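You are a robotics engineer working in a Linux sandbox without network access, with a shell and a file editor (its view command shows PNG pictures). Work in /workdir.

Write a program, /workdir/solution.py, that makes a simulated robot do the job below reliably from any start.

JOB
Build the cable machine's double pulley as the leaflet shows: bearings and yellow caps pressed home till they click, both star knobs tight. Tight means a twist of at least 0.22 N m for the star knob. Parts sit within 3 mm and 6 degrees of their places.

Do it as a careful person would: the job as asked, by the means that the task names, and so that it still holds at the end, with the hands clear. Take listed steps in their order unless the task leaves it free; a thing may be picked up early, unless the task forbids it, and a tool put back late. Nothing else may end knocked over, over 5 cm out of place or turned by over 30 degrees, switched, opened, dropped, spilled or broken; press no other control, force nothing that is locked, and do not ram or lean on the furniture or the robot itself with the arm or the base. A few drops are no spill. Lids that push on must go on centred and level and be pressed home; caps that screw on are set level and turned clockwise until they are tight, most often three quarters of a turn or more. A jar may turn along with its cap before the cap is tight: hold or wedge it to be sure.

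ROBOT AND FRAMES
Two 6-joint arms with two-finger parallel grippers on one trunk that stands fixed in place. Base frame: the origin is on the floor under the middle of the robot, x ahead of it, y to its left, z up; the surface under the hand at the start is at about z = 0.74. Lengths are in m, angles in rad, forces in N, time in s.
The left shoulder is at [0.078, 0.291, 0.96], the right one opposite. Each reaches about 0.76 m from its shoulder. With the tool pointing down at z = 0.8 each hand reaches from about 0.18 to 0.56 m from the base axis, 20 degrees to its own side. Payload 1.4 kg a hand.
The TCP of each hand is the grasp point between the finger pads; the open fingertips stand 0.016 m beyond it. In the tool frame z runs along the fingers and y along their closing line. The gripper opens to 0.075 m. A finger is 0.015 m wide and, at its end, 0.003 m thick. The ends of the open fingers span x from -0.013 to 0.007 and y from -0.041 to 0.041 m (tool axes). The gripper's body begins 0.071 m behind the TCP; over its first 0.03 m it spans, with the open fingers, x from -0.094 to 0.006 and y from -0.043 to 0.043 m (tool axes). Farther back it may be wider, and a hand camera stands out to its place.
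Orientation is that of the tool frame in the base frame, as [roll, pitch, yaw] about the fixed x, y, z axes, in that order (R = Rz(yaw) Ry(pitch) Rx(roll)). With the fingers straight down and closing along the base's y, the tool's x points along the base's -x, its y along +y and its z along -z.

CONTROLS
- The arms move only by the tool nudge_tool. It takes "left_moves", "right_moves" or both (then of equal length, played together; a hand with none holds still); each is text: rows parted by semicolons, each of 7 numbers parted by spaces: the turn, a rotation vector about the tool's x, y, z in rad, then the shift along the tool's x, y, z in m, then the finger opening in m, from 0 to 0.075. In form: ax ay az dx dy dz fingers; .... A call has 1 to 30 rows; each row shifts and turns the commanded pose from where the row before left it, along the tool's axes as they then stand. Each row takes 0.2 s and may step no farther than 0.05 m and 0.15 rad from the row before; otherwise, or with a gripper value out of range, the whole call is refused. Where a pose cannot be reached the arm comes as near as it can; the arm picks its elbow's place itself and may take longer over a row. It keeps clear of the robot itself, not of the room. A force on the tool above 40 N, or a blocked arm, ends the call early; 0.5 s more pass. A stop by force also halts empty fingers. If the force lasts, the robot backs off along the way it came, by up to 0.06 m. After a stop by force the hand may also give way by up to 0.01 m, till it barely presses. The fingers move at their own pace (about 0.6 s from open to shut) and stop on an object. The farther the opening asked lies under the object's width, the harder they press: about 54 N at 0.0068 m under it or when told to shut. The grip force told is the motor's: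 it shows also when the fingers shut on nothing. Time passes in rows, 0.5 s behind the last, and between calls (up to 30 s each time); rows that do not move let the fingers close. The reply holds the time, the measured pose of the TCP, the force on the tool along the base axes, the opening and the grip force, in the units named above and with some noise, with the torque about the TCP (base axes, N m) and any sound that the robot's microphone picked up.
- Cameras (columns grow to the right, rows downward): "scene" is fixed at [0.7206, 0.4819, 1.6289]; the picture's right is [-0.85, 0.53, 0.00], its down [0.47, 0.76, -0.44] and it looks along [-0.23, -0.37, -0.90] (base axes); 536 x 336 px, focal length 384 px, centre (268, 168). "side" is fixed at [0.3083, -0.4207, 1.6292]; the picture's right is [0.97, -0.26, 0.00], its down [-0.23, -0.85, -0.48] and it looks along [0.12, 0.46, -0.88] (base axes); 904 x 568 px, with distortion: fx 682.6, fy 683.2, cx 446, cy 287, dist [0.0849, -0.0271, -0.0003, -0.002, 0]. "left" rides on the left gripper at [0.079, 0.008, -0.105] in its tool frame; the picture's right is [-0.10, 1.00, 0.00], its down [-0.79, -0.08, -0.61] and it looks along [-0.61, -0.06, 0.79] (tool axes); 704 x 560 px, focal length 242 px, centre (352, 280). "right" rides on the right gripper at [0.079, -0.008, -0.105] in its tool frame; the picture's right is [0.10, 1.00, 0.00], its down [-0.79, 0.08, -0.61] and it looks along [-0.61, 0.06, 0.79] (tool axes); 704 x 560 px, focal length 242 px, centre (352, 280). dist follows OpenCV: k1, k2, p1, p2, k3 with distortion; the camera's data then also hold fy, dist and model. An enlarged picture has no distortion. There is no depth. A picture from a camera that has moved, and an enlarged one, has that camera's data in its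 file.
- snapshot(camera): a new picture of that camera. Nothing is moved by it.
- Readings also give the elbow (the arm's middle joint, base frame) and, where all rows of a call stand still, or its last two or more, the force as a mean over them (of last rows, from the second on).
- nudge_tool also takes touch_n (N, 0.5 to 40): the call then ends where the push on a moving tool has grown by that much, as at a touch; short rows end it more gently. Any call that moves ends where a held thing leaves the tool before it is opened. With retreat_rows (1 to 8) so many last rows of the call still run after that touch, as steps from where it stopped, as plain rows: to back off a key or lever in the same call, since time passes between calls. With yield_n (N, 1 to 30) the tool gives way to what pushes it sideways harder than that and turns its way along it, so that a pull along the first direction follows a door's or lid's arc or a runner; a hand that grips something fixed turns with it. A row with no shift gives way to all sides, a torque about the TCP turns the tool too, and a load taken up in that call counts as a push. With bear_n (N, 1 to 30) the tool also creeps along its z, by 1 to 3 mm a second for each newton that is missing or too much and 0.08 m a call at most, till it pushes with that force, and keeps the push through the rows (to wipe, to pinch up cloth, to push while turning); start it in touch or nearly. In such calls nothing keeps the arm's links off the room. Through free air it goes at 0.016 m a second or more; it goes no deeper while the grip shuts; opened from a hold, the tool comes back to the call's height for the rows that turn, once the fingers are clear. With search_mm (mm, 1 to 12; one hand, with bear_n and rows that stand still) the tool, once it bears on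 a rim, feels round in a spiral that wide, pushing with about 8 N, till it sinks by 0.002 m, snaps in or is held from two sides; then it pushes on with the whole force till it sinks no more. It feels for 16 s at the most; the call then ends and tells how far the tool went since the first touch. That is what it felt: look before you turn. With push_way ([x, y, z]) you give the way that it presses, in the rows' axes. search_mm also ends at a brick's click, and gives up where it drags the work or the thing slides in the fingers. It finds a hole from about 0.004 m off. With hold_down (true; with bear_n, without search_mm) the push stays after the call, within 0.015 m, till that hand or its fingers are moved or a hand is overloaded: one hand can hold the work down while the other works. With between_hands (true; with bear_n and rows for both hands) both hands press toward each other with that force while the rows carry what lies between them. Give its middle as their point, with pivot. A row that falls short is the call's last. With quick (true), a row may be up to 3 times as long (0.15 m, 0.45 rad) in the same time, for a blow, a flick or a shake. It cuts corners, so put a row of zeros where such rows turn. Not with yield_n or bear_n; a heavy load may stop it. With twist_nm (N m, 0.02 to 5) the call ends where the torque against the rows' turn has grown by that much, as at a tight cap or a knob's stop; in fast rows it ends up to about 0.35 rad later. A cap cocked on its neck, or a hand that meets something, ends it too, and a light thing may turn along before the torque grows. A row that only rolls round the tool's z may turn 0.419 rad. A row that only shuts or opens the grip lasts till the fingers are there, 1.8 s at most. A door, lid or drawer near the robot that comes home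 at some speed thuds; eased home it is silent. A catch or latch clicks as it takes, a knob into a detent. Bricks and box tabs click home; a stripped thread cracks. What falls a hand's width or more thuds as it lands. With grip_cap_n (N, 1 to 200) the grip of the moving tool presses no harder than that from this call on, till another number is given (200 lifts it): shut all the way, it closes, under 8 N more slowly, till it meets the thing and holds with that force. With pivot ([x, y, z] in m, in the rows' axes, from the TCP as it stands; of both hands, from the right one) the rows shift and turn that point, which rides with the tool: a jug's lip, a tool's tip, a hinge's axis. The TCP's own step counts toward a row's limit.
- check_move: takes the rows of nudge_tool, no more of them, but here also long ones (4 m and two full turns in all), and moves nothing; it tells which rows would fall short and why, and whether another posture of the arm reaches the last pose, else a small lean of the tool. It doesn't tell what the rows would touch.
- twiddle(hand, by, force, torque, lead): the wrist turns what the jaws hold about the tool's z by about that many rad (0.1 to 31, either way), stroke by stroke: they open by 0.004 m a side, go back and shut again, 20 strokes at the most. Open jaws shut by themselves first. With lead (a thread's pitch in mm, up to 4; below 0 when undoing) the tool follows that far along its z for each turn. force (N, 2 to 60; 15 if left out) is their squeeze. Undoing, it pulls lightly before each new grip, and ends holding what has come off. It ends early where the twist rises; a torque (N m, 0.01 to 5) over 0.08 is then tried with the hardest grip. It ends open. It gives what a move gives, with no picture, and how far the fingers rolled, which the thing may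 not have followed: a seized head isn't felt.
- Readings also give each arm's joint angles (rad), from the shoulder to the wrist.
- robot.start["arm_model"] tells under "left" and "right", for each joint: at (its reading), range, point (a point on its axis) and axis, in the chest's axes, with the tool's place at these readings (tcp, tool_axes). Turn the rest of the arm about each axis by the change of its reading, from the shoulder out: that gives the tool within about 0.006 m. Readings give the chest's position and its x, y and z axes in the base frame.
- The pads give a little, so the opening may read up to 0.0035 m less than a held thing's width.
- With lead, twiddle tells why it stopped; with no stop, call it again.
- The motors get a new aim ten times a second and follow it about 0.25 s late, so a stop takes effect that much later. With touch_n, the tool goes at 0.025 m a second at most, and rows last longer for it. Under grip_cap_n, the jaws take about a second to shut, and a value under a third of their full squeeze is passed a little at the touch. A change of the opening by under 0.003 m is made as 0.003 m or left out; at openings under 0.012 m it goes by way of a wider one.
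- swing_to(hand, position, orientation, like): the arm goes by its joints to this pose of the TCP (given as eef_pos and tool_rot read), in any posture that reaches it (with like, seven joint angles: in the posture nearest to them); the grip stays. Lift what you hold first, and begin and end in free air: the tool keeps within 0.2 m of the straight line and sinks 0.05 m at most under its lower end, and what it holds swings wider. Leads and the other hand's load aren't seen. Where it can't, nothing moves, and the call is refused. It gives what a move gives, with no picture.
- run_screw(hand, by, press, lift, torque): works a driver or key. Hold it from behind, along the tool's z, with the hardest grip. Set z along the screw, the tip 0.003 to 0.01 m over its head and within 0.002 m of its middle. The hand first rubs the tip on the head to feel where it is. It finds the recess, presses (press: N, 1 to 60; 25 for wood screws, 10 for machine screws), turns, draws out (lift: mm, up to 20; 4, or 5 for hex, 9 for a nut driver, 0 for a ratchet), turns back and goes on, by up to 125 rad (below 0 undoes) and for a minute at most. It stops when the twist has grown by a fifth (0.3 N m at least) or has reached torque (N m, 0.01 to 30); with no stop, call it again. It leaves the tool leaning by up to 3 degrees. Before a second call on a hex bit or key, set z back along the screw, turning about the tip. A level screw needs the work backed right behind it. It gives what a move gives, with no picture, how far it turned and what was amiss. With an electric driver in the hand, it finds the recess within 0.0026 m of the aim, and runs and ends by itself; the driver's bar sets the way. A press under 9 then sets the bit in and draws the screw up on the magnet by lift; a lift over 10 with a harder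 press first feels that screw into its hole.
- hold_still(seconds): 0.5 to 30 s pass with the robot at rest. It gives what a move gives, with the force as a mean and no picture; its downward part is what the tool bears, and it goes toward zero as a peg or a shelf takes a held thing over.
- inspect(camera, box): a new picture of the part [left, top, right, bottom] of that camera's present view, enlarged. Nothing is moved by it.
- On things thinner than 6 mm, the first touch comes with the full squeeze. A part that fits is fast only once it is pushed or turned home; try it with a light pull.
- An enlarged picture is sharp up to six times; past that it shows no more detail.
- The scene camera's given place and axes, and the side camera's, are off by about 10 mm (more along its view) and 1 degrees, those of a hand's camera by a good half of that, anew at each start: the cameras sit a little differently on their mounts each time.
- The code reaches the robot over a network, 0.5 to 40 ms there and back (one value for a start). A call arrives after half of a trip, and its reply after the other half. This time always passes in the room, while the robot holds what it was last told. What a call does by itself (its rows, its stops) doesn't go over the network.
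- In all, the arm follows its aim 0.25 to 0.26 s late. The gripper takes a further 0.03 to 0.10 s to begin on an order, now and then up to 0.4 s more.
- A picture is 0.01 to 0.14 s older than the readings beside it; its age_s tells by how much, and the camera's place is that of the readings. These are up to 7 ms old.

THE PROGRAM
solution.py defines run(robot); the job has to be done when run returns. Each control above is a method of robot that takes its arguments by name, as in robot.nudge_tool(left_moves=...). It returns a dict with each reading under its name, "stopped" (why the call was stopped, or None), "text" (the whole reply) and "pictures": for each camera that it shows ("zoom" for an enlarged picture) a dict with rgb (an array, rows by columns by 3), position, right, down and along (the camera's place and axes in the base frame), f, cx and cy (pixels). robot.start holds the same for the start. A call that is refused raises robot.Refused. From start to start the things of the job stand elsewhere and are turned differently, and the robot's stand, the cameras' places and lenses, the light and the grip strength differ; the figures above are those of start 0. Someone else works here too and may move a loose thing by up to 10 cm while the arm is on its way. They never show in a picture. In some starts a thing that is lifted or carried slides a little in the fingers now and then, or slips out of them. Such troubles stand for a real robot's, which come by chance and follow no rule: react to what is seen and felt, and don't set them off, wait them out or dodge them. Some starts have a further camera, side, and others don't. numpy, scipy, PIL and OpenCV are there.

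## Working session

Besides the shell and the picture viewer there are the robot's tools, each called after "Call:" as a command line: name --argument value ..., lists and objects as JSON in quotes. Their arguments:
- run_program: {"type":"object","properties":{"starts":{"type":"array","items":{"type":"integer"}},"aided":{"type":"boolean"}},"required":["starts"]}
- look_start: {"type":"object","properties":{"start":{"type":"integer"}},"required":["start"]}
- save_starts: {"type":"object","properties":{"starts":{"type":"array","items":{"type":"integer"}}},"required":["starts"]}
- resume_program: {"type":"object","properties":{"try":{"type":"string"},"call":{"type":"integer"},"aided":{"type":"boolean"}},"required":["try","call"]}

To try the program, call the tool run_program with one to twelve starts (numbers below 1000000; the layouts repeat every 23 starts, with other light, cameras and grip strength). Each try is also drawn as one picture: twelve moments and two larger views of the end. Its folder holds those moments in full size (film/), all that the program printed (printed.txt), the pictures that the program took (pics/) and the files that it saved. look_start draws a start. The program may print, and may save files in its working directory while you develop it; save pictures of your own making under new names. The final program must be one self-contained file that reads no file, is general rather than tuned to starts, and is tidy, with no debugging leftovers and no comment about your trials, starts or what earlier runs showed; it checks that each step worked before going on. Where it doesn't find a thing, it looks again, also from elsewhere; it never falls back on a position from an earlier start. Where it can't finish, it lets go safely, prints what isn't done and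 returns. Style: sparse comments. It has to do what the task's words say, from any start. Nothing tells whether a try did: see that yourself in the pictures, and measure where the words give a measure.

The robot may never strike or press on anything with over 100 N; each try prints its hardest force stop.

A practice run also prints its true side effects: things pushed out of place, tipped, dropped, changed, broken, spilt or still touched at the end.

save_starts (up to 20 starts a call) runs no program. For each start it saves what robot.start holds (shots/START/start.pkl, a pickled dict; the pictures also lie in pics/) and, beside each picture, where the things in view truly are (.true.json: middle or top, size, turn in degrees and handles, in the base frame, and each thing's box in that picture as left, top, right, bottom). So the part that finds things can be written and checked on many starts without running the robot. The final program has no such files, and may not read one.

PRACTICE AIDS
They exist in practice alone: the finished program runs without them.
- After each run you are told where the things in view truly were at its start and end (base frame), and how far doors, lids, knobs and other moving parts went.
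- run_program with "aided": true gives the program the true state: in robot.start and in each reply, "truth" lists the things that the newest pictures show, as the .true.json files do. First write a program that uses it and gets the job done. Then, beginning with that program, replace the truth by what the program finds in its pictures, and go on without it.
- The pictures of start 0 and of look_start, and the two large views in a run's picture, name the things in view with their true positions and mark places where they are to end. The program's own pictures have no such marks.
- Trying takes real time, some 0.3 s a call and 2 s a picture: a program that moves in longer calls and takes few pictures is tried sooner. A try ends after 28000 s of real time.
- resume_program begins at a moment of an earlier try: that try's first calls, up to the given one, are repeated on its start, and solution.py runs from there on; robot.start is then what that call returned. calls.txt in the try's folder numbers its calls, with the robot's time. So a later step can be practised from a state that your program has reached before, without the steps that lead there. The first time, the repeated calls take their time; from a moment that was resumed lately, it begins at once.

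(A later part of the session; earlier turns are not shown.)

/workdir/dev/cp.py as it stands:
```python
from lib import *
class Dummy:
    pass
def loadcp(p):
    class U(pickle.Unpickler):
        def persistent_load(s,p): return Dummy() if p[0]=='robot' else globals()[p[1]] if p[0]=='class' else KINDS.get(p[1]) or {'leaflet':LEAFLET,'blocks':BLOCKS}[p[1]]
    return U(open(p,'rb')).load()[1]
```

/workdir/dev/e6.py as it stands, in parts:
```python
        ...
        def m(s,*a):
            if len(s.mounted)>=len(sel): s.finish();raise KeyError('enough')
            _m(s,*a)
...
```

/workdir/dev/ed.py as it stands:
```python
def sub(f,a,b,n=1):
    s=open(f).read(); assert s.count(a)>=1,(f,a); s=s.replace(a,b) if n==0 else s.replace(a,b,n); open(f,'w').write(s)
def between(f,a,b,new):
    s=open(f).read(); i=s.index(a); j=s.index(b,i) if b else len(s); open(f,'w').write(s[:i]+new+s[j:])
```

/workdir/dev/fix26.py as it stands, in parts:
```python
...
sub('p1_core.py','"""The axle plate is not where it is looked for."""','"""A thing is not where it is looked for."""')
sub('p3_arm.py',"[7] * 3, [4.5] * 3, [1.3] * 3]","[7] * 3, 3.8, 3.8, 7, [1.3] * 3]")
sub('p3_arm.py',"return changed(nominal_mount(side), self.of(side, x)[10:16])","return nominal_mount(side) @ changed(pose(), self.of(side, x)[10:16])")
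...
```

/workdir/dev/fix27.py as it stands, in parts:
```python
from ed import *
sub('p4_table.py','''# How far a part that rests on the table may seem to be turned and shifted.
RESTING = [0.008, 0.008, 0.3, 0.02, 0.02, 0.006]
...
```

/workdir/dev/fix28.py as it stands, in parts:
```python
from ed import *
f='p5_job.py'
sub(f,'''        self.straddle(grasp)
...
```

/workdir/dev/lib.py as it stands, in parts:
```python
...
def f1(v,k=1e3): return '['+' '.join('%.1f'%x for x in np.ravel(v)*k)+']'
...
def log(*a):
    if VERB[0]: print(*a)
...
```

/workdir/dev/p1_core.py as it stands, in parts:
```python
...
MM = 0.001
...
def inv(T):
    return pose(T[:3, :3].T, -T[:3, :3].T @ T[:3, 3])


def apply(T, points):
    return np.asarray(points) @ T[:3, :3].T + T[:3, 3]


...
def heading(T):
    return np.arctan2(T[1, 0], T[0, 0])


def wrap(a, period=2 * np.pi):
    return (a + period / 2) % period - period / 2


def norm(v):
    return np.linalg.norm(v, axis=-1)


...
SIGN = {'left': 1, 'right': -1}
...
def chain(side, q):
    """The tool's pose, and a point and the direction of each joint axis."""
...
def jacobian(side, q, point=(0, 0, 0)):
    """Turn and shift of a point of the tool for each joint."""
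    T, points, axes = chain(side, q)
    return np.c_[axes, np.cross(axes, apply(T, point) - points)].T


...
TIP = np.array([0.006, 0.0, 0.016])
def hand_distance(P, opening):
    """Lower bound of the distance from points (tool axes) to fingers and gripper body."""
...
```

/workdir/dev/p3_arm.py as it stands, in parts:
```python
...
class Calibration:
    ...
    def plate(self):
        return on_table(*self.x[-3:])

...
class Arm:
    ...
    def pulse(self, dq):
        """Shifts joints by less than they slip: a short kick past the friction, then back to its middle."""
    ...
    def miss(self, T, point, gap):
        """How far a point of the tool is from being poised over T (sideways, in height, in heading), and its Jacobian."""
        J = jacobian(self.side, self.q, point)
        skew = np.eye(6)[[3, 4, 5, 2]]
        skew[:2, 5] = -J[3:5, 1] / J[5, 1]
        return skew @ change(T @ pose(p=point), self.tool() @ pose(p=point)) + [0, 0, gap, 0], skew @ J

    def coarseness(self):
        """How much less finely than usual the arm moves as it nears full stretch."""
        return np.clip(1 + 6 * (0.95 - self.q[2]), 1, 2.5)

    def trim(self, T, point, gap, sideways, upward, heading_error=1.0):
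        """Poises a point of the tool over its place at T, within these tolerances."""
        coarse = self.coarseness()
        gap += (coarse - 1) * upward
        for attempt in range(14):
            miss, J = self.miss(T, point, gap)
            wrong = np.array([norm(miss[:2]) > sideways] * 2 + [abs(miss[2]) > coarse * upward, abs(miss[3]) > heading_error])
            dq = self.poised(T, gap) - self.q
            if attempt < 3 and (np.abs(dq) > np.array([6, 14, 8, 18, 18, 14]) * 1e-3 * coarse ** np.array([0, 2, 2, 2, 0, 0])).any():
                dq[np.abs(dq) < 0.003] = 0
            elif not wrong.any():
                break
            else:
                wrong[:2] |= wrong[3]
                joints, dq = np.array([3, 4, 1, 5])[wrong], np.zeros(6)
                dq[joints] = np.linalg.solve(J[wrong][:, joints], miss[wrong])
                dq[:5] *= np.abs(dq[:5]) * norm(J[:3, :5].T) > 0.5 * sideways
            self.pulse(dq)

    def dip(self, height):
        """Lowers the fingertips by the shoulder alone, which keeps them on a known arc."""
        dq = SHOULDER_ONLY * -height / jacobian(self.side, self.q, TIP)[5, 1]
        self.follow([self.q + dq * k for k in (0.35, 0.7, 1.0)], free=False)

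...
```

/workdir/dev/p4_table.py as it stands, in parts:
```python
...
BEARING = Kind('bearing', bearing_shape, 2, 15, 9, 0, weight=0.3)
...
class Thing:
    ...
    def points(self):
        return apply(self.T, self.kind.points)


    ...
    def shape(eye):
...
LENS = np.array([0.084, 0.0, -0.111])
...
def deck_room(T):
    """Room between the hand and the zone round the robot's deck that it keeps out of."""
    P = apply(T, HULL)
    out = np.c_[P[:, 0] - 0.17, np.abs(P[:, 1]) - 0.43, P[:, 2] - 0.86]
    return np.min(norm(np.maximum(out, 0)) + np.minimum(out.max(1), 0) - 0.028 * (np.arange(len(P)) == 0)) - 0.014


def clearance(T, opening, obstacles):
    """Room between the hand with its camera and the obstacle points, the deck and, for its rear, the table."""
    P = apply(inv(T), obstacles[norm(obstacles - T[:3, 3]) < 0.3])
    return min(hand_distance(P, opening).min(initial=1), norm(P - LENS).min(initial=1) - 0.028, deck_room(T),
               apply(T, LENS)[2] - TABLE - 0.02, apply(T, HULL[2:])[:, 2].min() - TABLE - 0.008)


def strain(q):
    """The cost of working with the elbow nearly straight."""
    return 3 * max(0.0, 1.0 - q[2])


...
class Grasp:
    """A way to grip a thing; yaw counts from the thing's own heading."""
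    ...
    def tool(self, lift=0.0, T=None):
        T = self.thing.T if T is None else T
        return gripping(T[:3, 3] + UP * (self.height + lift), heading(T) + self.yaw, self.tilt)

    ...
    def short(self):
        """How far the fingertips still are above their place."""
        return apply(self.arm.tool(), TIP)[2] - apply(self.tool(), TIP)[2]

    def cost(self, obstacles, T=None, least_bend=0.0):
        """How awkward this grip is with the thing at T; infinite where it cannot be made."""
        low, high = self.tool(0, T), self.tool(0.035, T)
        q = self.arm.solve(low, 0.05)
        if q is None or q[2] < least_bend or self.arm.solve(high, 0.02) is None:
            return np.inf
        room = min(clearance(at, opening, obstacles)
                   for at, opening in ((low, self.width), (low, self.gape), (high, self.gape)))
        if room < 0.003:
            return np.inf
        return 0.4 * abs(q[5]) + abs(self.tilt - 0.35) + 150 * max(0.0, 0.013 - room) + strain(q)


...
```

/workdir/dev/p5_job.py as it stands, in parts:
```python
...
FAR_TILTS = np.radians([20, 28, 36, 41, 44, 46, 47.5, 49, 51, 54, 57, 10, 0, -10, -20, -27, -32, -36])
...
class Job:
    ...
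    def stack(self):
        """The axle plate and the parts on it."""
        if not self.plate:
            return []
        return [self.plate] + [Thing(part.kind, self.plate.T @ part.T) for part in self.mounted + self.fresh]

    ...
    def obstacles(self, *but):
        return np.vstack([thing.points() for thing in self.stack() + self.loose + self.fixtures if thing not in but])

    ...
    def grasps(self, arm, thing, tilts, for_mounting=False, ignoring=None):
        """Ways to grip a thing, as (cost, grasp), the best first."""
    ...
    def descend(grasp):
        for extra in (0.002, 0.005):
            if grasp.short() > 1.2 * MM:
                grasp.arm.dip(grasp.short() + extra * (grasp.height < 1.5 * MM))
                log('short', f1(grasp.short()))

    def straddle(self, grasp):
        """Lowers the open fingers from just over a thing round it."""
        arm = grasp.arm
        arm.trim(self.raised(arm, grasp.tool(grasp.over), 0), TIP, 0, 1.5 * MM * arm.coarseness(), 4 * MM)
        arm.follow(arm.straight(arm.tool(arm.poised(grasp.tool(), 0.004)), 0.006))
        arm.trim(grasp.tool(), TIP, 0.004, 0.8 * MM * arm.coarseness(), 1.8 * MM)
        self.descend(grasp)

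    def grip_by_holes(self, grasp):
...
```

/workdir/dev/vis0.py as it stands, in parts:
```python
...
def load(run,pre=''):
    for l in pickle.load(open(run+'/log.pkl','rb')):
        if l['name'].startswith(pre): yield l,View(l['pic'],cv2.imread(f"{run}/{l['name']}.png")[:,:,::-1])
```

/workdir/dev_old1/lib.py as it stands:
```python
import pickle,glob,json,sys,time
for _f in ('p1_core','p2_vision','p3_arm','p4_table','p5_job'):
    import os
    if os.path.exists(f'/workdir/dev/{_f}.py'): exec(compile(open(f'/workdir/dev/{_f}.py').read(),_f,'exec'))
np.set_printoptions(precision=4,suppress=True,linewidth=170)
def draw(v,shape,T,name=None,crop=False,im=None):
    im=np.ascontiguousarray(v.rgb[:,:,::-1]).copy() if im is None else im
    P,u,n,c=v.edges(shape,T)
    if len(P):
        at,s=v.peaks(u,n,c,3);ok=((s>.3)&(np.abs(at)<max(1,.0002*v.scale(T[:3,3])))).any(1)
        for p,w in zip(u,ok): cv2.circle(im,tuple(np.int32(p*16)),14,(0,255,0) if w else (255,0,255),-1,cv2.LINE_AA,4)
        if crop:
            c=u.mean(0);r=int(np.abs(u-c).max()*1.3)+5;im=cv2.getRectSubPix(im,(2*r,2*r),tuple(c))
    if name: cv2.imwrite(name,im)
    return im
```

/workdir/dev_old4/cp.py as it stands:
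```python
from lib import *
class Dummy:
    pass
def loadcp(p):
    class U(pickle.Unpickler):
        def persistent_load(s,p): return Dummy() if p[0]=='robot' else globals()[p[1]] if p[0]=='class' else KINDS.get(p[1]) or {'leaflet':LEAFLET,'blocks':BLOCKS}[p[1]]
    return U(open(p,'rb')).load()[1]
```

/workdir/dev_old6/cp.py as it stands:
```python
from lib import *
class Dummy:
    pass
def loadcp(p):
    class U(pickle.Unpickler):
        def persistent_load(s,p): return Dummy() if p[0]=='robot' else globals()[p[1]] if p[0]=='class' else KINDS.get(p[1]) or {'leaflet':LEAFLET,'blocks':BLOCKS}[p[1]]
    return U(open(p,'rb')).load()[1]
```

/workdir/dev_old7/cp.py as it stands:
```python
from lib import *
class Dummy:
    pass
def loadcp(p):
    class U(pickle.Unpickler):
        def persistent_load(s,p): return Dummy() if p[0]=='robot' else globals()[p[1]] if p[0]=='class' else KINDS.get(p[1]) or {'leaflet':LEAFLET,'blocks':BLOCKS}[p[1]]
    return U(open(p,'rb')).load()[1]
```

```bash
cd /workdir/dev; cat > t31.py <<'E'
from cp import *
for run,cpn,calls in (('029_start235',None,(262,272,310)),('029_start258',None,(230,237))):
    L=pickle.load(open(f'/workdir/runs/{run}/log.pkl','rb'))['LOG']
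    cps=[c for c in sorted(glob.glob(f'/workdir/runs/{run}/cp*.pkl')) if int(c[-8:-4])<calls[0]]
    job=loadcp(cps[-1])
    for c in calls:
        l=[x for x in L if x['call']==c][0];T=l['tool']
        print(run,c,l['q'],'tip',apply(T,TIP),'wrist',chain('left',l['q'])[1][3:5].round(3).tolist())
        for th in job.stack()+job.loose+job.fixtures:
            P=apply(inv(T),th.points());d=hand_distance(P,.042)
            if d.min()<.06: print('   ',th.kind.name,'%.1f'%(d.min()*1e3),f1(P[d.argmin()]),th.points()[d.argmin()])
        print('   lens',apply(T,LENS),'deck',deck_room(T))
E
python3 t31.py; ls ../runs/029_start235/film
```

```text
029_start235 262 [-0.2174  0.7856  2.0073  0.9527  1.5728  0.0092] tip [0.2162 0.3361 0.7483] wrist [[0.399, 0.375, 0.937], [0.358, 0.366, 0.876]]
    axle plate 25.3 [-134.4 -54.0 -99.3] [0.4039 0.3301 0.7733]
    spacer 42.1 [-141.6 -52.7 -79.0] [0.3993 0.3303 0.7523]
    spacer 48.2 [-158.5 26.9 -89.3] [0.398  0.4123 0.7524]
    sheave 18.9 [-115.5 -54.6 -84.2] [0.3809 0.3234 0.7703]
    sheave 25.1 [-132.5 25.0 -94.5] [0.3796 0.4054 0.7704]
    bearing 23.2 [-127.5 -52.6 -91.5] [0.3939 0.3289 0.7703]
    cover plate 58.5 [-200.8 100.4 -122.8] [0.4309 0.4971 0.759 ]
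    bearing 3.1 [4.9 17.9 14.5] [0.2132 0.3539 0.749 ]
   lens [0.2159 0.3358 0.8973] deck 0.017201249510272174
029_start235 272 [-0.2185  0.927   1.8397  1.1262  1.5699  0.0026] tip [0.2197 0.3368 0.7519] wrist [[0.428, 0.382, 0.912], [0.378, 0.371, 0.858]]
    axle plate 5.2 [-99.2 -50.3 -134.5] [0.4039 0.3332 0.7997]
    spacer 20.8 [-125.6 -52.0 -94.8] [0.3993 0.3303 0.7523]
    spacer 30.2 [-143.3 27.6 -104.2] [0.398  0.4123 0.7484]
    sheave 5.3 [-99.3 -48.7 -96.2] [0.3798 0.3286 0.7703]
    sheave 20.2 [-114.2 25.6 -108.5] [0.3796 0.4054 0.7704]
    bearing 15.9 [-109.9 -52.0 -105.0] [0.3939 0.3289 0.7703]
    bearing 3.4 [5.6 18.1 19.4] [0.2132 0.3539 0.749 ]
   lens [0.2406 0.3422 0.8993] deck 0.03565054661221585
029_start235 310 [-0.2149  0.7801  2.0368  0.9441  1.5726  0.0071] tip [0.2074 0.3338 0.7488] wrist [[0.393, 0.373, 0.935], [0.351, 0.363, 0.874]]
    axle plate 30.2 [-144.3 -53.2 -100.3] [0.4039 0.3302 0.7667]
    spacer 42.7 [-148.2 -51.9 -85.8] [0.3993 0.3303 0.7523]
    spacer 48.5 [-164.7 27.7 -96.1] [0.398  0.4123 0.7524]
    sheave 19.7 [-122.1 -53.9 -90.5] [0.3809 0.3234 0.7703]
    sheave 26.9 [-138.6 25.7 -100.9] [0.3796 0.4054 0.7704]
    bearing 24.0 [-133.9 -51.9 -98.0] [0.3939 0.3289 0.7703]
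    cover plate 57.7 [-206.2 101.4 -130.2] [0.4309 0.4971 0.759 ]
    bearing 3.0 [-3.0 18.0 10.1] [0.2132 0.3539 0.749 ]
   lens [0.2094 0.3342 0.8979] deck 0.012616365640968701
029_start258 230 [-0.2232  0.7607  2.0378  0.9252  1.5744  0.0047] tip [0.2145 0.3374 0.7472] wrist [[0.392, 0.375, 0.941], [0.353, 0.366, 0.879]]
    axle plate 27.2 [-137.8 -56.6 -97.4] [0.4043 0.3297 0.7732]
    spacer 45.6 [-144.4 -55.5 -77.0] [0.3997 0.3297 0.7522]
    spacer 51.3 [-159.6 24.6 -85.8] [0.3958 0.4116 0.7522]
    sheave 22.1 [-118.6 -58.0 -82.8] [0.3815 0.3222 0.7702]
    sheave 27.9 [-133.7 22.2 -91.6] [0.3776 0.4041 0.7702]
    bearing 26.7 [-130.6 -55.5 -89.8] [0.3944 0.3282 0.7702]
    bearing 6.0 [4.2 -15.0 18.1] [0.2189 0.323  0.7445]
   lens [0.2109 0.3363 0.8962] deck 0.012594776247679915
029_start258 237 [-0.222   0.8065  1.9936  0.9769  1.5735  0.0044] tip [0.2127 0.3366 0.7479] wrist [[0.401, 0.377, 0.932], [0.358, 0.367, 0.872]]
    axle plate 25.2 [-119.2 -56.1 -127.6] [0.4043 0.3297 0.7996]
    spacer 37.7 [-141.3 -55.0 -85.5] [0.3997 0.3297 0.7522]
    spacer 42.6 [-155.9 25.1 -94.9] [0.3958 0.4116 0.7522]
    sheave 15.9 [-115.2 -57.5 -89.9] [0.3815 0.3222 0.7702]
    sheave 25.3 [-129.8 22.6 -99.3] [0.3776 0.4041 0.7702]
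    bearing 23.1 [-129.3 -55.1 -93.8] [0.3944 0.3282 0.7657]
    cover plate 56.6 [-198.4 100.4 -130.6] [0.4295 0.4985 0.759 ]
    bearing 5.9 [2.3 15.1 12.3] [0.2137 0.3525 0.749 ]
   lens [0.2167 0.3375 0.8969] deck 0.01754168789304622
00_0s.png
01_68s.png
02_121s.png
03_223s.png
04_352s.png
05_540s.png
06_782s.png
07_961s.png
08_1187s.png
09_1546s.png
10_1902s.png
11_2255s.png
```

```bash
cd /workdir/dev; python3 - <<'E'
import cv2,numpy as np
ims=[cv2.imread(f'/workdir/runs/029_start235/film/{n}.png') for n in ('05_540s','08_1187s','03_223s')]
print(ims[0].shape)
h,w=ims[0].shape[:2]
cv2.imwrite('/workdir/pics/m.png',np.hstack([cv2.resize(i[:int(h*.7),int(w*.45):int(w*.8)],None,fx=2,fy=2,interpolation=cv2.INTER_CUBIC) for i in ims]))
E
cat > t32.py <<'E'
from cp import *
job=loadcp('/workdir/runs/029_start235/cp0296.pkl')
th=[t for t in job.loose if t.kind is BEARING][0];arm=job.arms[0];ob=job.obstacles(th)
def motor(T):
    P=apply(inv(T),ob);x,y,back=P[:,0],abs(P[:,1]),TIP[2]-P[:,2]
    return np.maximum.reduce([0.148-back,back-.26,-.145-x,x,y-.032]).min()
for t in (-20,-24,-27,-32):
  for yaw in range(-60,76,15):
    g=Grasp(arm,th,np.radians(yaw)-heading(th.T),np.radians(t));lo=g.tool()
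    if deck_room(lo)>-.002: print(t,yaw,'cost %.2f deck %.1f motor %.1f'%(g.cost(ob),deck_room(lo)*1e3,motor(lo)*1e3))
E
python3 t32.py
```

```text
(400, 640, 3)
-24 -45 cost inf deck -0.5 motor 52.3
-24 45 cost inf deck -0.5 motor 31.5
-27 -60 cost inf deck -1.4 motor 54.4
-27 -45 cost 2.38 deck 4.1 motor 46.4
-27 -30 cost inf deck 2.0 motor 22.5
-27 -15 cost inf deck 0.8 motor 10.1
-27 0 cost inf deck 0.4 motor 6.9
-27 15 cost inf deck 0.8 motor 9.6
-27 30 cost inf deck 2.0 motor 9.2
-27 45 cost 2.27 deck 4.1 motor 24.4
-27 60 cost inf deck -1.4 motor 57.2
-32 -60 cost inf deck 0.3 motor 43.1
-32 -45 cost 1.59 deck 11.1 motor 35.4
-32 -30 cost 1.54 deck 10.9 motor 22.5
-32 -15 cost 1.48 deck 10.4 motor -2.1
-32 0 cost 1.43 deck 10.3 motor -5.6
-32 15 cost 1.39 deck 10.4 motor -3.1
-32 30 cost 1.44 deck 10.9 motor -3.4
-32 45 cost 1.49 deck 11.1 motor 16.2
-32 60 cost inf deck 0.3 motor 45.3
```

View /workdir/pics/m.png

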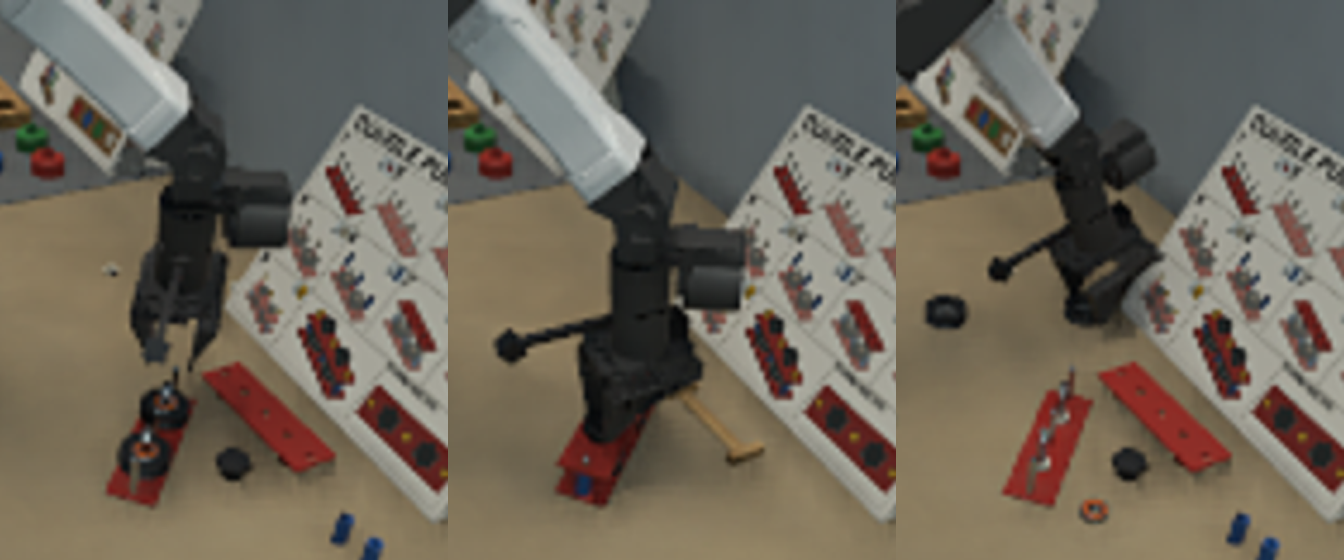

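```bash
cd /workdir/dev; cat > st12.py <<'E'
from lib import *
rows=[];runs=Counter()
for r in sorted(glob.glob('/workdir/runs/02[89]_start*')):
    L=pickle.load(open(r+'/log.pkl','rb'))['LOG'];n=0
    for i,l in enumerate(L):
        if l['by']!='pulse':
            if n: runs[n]+=1
            n=0;continue
        n+=1
        k=l['aims'][0]-l['aims'][2];d=l['q']-l['q0'];J=jacobian(l['side'],l['q'],TIP)[5]
        if k[1]>.01 and abs(k[2])<.002:
            rows.append((d[1]*1e3,d[2]*1e3,J@d*1e3,J[1]*d[1]*1e3,l['wrench'][5],l['q'][2],apply(l['tool'],TIP)[2],np.degrees(np.arcsin(l['tool'][2,0])),int(r.split('start')[1]),l['call']))
R=np.array(rows);print(len(R),sorted(runs.items()))
print(np.histogram(R[:,1],[-50,-10,-6,-4,-2,-1,1,2,50]))
np.set_printoptions(precision=3)
print(R[R[:,1]<-3][:70].round(3))
E
python3 st12.py
```

```text
599 [(1, 435), (2, 375), (3, 316), (4, 200), (5, 111), (6, 62), (7, 50), (8, 44), (9, 27), (10, 18), (11, 19), (12, 15), (13, 8), (14, 33), (15, 6), (16, 3), (17, 4), (18, 4), (19, 2), (20, 2), (21, 2), (22, 2), (23, 2)]
(array([ 22,  15,   9,  14,  43, 446,  16,  34]), array([-50, -10,  -6,  -4,  -2,  -1,   1,   2,  50]))
[[  19.47   -14.831   -6.023  -10.559    1.8      1.051    0.737  -24.453  207.     299.   ]
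 [  16.261  -15.631   -5.416   -8.776   -0.5      1.035    0.738  -23.602  207.     304.   ]
 [  20.352   -8.16    -7.231   -8.787   -1.3      1.536    0.799  -20.267  207.     369.   ]
 [  15.318  -13.334   -7.037   -8.965    1.4      1.161    0.74   -35.568  211.     298.   ]
 [   4.461   -7.685   -0.183   -1.824    2.7      1.545    0.745  -20.217  213.     541.   ]
 [   2.311   -4.208   -0.039   -0.945    2.5      1.539    0.745  -20.111  213.     543.   ]
 [   8.733  -15.496   -0.237   -3.572    3.1      1.523    0.745  -19.97   213.     544.   ]
 [   2.715   -5.785    0.094   -1.11     2.7      1.517    0.745  -19.711  213.     545.   ]
 [  20.956  -15.036  -11.654  -13.16     0.5      0.975    0.758  -45.017  213.     902.   ]
 [   1.67    -8.203    1.09    -1.058    0.1      1.004    0.755  -46.982  213.     909.   ]
 [  15.565  -17.639   -3.15    -7.715   -1.2      1.105    0.803  -20.904  215.     119.   ]
 [  12.584   -7.597   -5.101   -6.473   -0.4      1.086    0.814  -26.816  215.     535.   ]
 [  17.018   -4.409   -7.392   -8.769   -1.8      1.084    0.812  -27.079  215.     543.   ]
 [  11.607  -11.789   -2.388   -5.67    -0.6      1.227    0.798  -19.857  215.    1203.   ]
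 [   5.189  -15.808    1.177   -2.542   -0.6      1.203    0.802  -19.915  215.    1226.   ]
 [   4.186   -4.083   -1.324   -2.749    0.       0.809    0.748  -46.827  217.    1303.   ]
 [  19.414   -7.609   -9.398  -12.68    -1.3      0.817    0.739  -46.07   217.    1307.   ]
 [   2.042   -4.081   -0.009   -1.071   -0.3      1.01     0.744  -24.855  221.     519.   ]
 [   5.763  -14.458   -1.273   -3.726   -0.4      0.59     0.768  -51.653  221.     710.   ]
 [  17.789   -8.187   -9.891  -11.488    1.2      0.57     0.763  -51.027  221.     712.   ]
 [  19.068  -23.962   -4.216  -10.212   -0.1      0.943    0.761  -19.912  223.      57.   ]
 [  11.438  -10.661   -3.383   -6.133   -0.5      0.918    0.761  -19.565  223.      59.   ]
 [  22.227   -3.569  -10.416  -11.098   -0.7      1.186    0.809  -20.755  228.     668.   ]
 [  13.944   -7.768   -2.453   -4.048   -1.       2.021    0.796   -5.844  232.     761.   ]
 [  44.895   -7.793  -13.982  -15.933   -1.9      1.654    0.787   -5.081  232.    1044.   ]
 [  32.377  -11.232   -9.061  -11.6     -0.7      1.632    0.791   -5.043  232.    1046.   ]
 [  22.943   -6.803   -6.273   -8.207   -1.       1.603    0.794   -4.571  232.    1049.   ]
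 [  29.422  -18.367   -6.368  -10.612   -1.2      1.567    0.795   -4.261  232.    1052.   ]
 [  12.208   -4.299   -5.658   -6.552   -0.1      0.993    0.741  -20.177  234.     146.   ]
 [   3.94    -4.026    0.104   -0.551    3.1      2.024    0.748   30.488  235.     257.   ]
 [   6.032   -6.82     0.228   -0.844    2.6      2.018    0.748   30.859  235.     260.   ]
 [   8.77   -10.158    0.311   -1.228    3.2      2.007    0.748   31.443  235.     262.   ]
 [   6.765   -7.893    0.392   -0.948    3.4      1.999    0.749   31.901  235.     263.   ]
 [   8.213   -8.644    0.009   -1.152    4.2      1.991    0.749   32.357  235.     264.   ]
 [   7.938   -9.221    0.366   -1.115    4.5      1.982    0.749   32.87   235.     265.   ]
 [  15.188  -16.55     0.341   -2.136    4.6      1.965    0.749   33.786  235.     266.   ]
 [   9.321  -10.569    0.274   -1.313    4.4      1.954    0.749   34.346  235.     267.   ]
 [  25.454  -27.664    0.417   -3.598    2.3      1.927    0.749   35.832  235.     268.   ]
 [  17.808  -19.277    0.489   -2.52     5.9      1.908    0.75    36.931  235.     269.   ]
 [  15.671  -17.191    0.266   -2.224    2.       1.89     0.75    37.842  235.     270.   ]
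 [  83.6    -27.033  -54.213  -55.306   -1.8      0.559    0.743  -45.362  237.     186.   ]
 [  52.612  -26.495  -26.129  -35.354   -1.3      0.524    0.765  -47.927  237.     188.   ]
 [   7.668   -5.22    -1.142   -2.288   -1.       2.037    0.798   -5.351  245.    1071.   ]
 [  16.98    -3.436  -10.129  -11.076   -1.3      0.63     0.741  -45.986  247.     383.   ]
 [  15.946   -7.045   -5.723   -7.482   -0.4      1.023    0.795  -11.972  247.    1114.   ]
 [  15.131   -6.322   -4.519   -6.22    -1.4      1.354    0.798   -5.464  248.     804.   ]
 [   8.968   -5.819   -2.363   -3.704   -1.6      1.368    0.798   -5.582  248.     826.   ]
 [   1.969   -3.553   -0.097   -0.968   -0.6      1.11     0.74   -26.975  258.     534.   ]
 [   7.43   -13.157   -0.521   -3.658    2.       1.097    0.74   -26.697  258.     536.   ]]
```

```bash
cd /workdir/dev; python3 - <<'E'
from ed import *
f='p3_arm.py'
sub(f,"""    def trim(self, T, point, gap, sideways, upward, heading_error=1.0):
        \"\"\"Poises a point of the tool over its place at T, within these tolerances.\"\"\"
        coarse = self.coarseness()
""","""    def landed(self, before):
        \"\"\"Whether the elbow has given way to the shoulder since these joint readings, as when the tool rests on something.\"\"\"
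        rise = jacobian(self.side, self.q, TIP)[5] * (self.q - before)
        return rise[1] < 0 and rise[2] > 0.6 * MM and abs(rise.sum()) < 0.6 * MM

    def trim(self, T, point, gap, sideways, upward, heading_error=1.0):
        \"\"\"Poises a point of the tool over its place at T, within these tolerances; tells whether it is still in free air.\"\"\"
        coarse, free = self.coarseness(), True
""",1)
sub(f,"[abs(miss[2]) > coarse * upward, abs(miss[3]) > heading_error])","[free and abs(miss[2]) > coarse * upward, abs(miss[3]) > heading_error])",1)
sub(f,"""            self.pulse(dq)

""","""            before = self.q
            self.pulse(dq)
            free &= not (dq[1] > 0 == dq[2] and self.landed(before))
        return free

""",1)
f='p5_job.py'
sub(f,"""        for extra in (0.002, 0.005):
            if grasp.short() > 1.2 * MM:
                grasp.arm.dip(grasp.short() + extra * (grasp.height < 1.5 * MM))
""","""        before = grasp.arm.q
        for extra in (0.002, 0.005):
            if grasp.short() > 1.2 * MM and not grasp.arm.landed(before):
                grasp.arm.dip(grasp.short() + extra * (grasp.height < 1.5 * MM and grasp.tilt >= 0))
""",1)
sub(f,"""        arm.trim(grasp.tool(), TIP, 0.004, 0.8 * MM * arm.coarseness(), 1.8 * MM)
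        self.descend(grasp)
""","""        if arm.trim(grasp.tool(), TIP, 0.004, 0.8 * MM * arm.coarseness(), 1.8 * MM):
            self.descend(grasp)
""",1)
f='p4_table.py'
sub(f,"""def strain(q):""","""def motor_room(side, q, obstacles):
    \"\"\"Room round the motor that stands out from the wrist.\"\"\"
    _, points, axes = chain(side, q)
    return norm(obstacles - points[4] - 0.07 * SIGN[side] * axes[4]).min(initial=1) - 0.048


def strain(q):""",1)
sub(f,"""        room = min(clearance(at, opening, obstacles)
                   for at, opening in ((low, self.width), (low, self.gape), (high, self.gape)))
""","""        room = min(motor_room(self.arm.side, q, obstacles),
                   *(clearance(at, opening, obstacles) for at, opening in ((low, self.width), (low, self.gape), (high, self.gape))))
""",1)
E
python3 t32.py; cat > t33.py <<'E'
from cp import *
# motor room at all logged poses
for r in sorted(glob.glob('/workdir/runs/029_start*')):
    L=pickle.load(open(r+'/log.pkl','rb'))['LOG'];job=loadcp(sorted(glob.glob(r+'/cp*.pkl'))[-1])
    ob=np.vstack([t.points() for t in job.fixtures])
    m=[(motor_room(l['side'],l['q'],ob),l['call'],l['by']) for l in L]
    print(r[-3:],[t.kind.name for t in job.fixtures],'%.1f %d %s'%(min(m)[0]*1e3,*min(m)[1:]))
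E
python3 t33.py
```

```text
-24 -45 cost inf deck -0.5 motor 52.3
-24 45 cost inf deck -0.5 motor 31.5
-27 -60 cost inf deck -1.4 motor 54.4
-27 -45 cost 2.38 deck 4.1 motor 46.4
-27 -30 cost inf deck 2.0 motor 22.5
-27 -15 cost inf deck 0.8 motor 10.1
-27 0 cost inf deck 0.4 motor 6.9
-27 15 cost inf deck 0.8 motor 9.6
-27 30 cost inf deck 2.0 motor 9.2
-27 45 cost 2.27 deck 4.1 motor 24.4
-27 60 cost inf deck -1.4 motor 57.2
-32 -60 cost inf deck 0.3 motor 43.1
-32 -45 cost 1.59 deck 11.1 motor 35.4
-32 -30 cost inf deck 10.9 motor 22.5
-32 -15 cost inf deck 10.4 motor -2.1
-32 0 cost inf deck 10.3 motor -5.6
-32 15 cost inf deck 10.4 motor -3.1
-32 30 cost inf deck 10.9 motor -3.4
-32 45 cost 2.45 deck 11.1 motor 16.2
-32 60 cost inf deck 0.3 motor 45.3
230 ['leaflet', 'blocks'] 126.6 279 follow
231 ['leaflet', 'blocks'] 137.5 257 follow
232 ['leaflet', 'blocks'] 121.1 1223 pulse
233 ['leaflet', 'blocks'] 126.4 382 follow
234 ['leaflet', 'blocks'] 115.8 220 follow
235 ['leaflet', 'blocks'] 55.9 273 relax
237 ['leaflet', 'blocks'] 157.3 186 pulse
243 ['leaflet', 'blocks'] 116.0 153 relax
245 ['leaflet', 'blocks'] 118.2 1212 follow
247 ['leaflet', 'blocks'] 121.8 328 follow
248 ['leaflet', 'blocks'] 149.4 360 follow
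258 ['leaflet', 'blocks'] 28.9 539 follow
```

```bash
cd /workdir/dev; cat > t32.py <<'E'
from cp import *
job=loadcp('/workdir/runs/029_start235/cp0296.pkl');job.setbacks=Counter()
th=[t for t in job.loose if t.kind is BEARING][0];arm=job.arms[0]
for px in (.39,.408):
  job.plate.T[0,3]=px
  for x in (.205,.21,.215,.22,.227):
    th.T[:2,3]=x,.335
    print(px,x,[(round(c,1),round(np.degrees(wrap(g.yaw+heading(th.T)))),round(np.degrees(g.tilt))) for c,g in job.grasps(arm,th,FAR_TILTS)[:4]])
E
python3 t32.py | sed 's/np.float64//g'; awk -F/ '$1>=520 && $1<=600' ../runs/028_start213/out.txt | grep -v "slab\|cand" | cut -c1-170
```

```text
0.39 0.205 []
0.39 0.21 [((2.2), -45, -32), ((2.3), -45, -36)]
0.39 0.215 [((1.6), -45, -32), ((2.3), -45, -36), ((2.3), 45, -27), ((2.4), -45, -27)]
0.39 0.22 [((1.6), -45, -32), ((1.8), 45, -27), ((1.9), -45, -27), ((2.2), -30, -27)]
0.39 0.227 [((1.1), -45, -27), ((1.5), 60, -27), ((1.5), -30, -27), ((1.6), -60, -27)]
0.408 0.205 [((2.5), -30, -32)]
0.408 0.21 [((2.1), 45, -32), ((2.2), -30, -32), ((2.2), -45, -32), ((2.3), -45, -36)]
0.408 0.215 [((1.6), -45, -32), ((2.3), -45, -36), ((2.3), 45, -27), ((2.4), 45, -32)]
0.408 0.22 [((1.6), -45, -32), ((1.8), 45, -27), ((1.9), -45, -27), ((2.2), -30, -27)]
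0.408 0.227 [((1.1), 45, -27), ((1.1), -45, -27), ((1.4), -30, -27), ((1.5), 60, -27)]
520/107 grip w 69.9 f 50
520/107 PUT cover plate [490.0 250.0 740.0] -1.963495408493621
524/107 down [488.1 250.3 739.8] w 69.9
527/107 PICK cover plate left yaw 67 tilt 20 [488.1 250.3 740.0]
530/108 thing cover plate q 0.95 n 186 [-3.0 6.9 -2.5 -3.3 -0.8 -1.3] [484.8 249.5 738.7]
532/109 thing cover plate q 0.91 n 189 [2.2 0.4 -0.9 0.7 -0.5 0.1] [485.5 249.0 738.8]
548/109 short [5.7]
549/109 short [5.5]
549/109 at [2.2 5.4 5.5]
551/109 grip w 48.1 f 0
552/109 FAILED the cover plate is not between the fingers ['mount', 'fetch', 'pick', 'grip']
567/111 plate left q 0.75 n 266 [1.1 -0.9 1.2 1.9 2.5 -0.5]
567/111 SURVEY 0 {}
567/111 CHECKPOINT 11 sim 860 real 1049 cpu 53
567/111 PICK cover plate left yaw 67 tilt 20 [485.5 249.0 740.0]
570/112 thing cover plate q 0.96 n 192 [-2.1 7.8 -3.9 -0.6 -0.2 -1.0] [484.9 248.8 739.0]
572/113 thing cover plate q 0.91 n 189 [2.2 0.0 -0.8 0.6 -0.2 -0.1] [485.5 248.6 738.9]
584/113 short [0.9]
584/113 at [-4.0 -0.1 0.9]
586/113 grip w 55.7 f 49
588/114 load cover plate q 0.83 n 166 [-2.9 -0.6 -13.7 -0.1 -0.3 0.2] w 55.7
588/114 THREAD cover plate 0.0 cost 0.24 yaw 0 [2.4 -0.3 18.6] [-340.3 -5.5 -940.3]
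591/115 plate left q 0.63 n 114 [-1.4 1.0 -2.9 0.2 -0.8 0.5]
592/116 load cover plate q 0.74 n 148 [3.8 2.3 -0.7 0.1 -0.1 -0.3] w 55.7
595/117 plate left q 0.66 n 123 [1.1 -1.3 0.8 0.1 -0.4 0.0]
```

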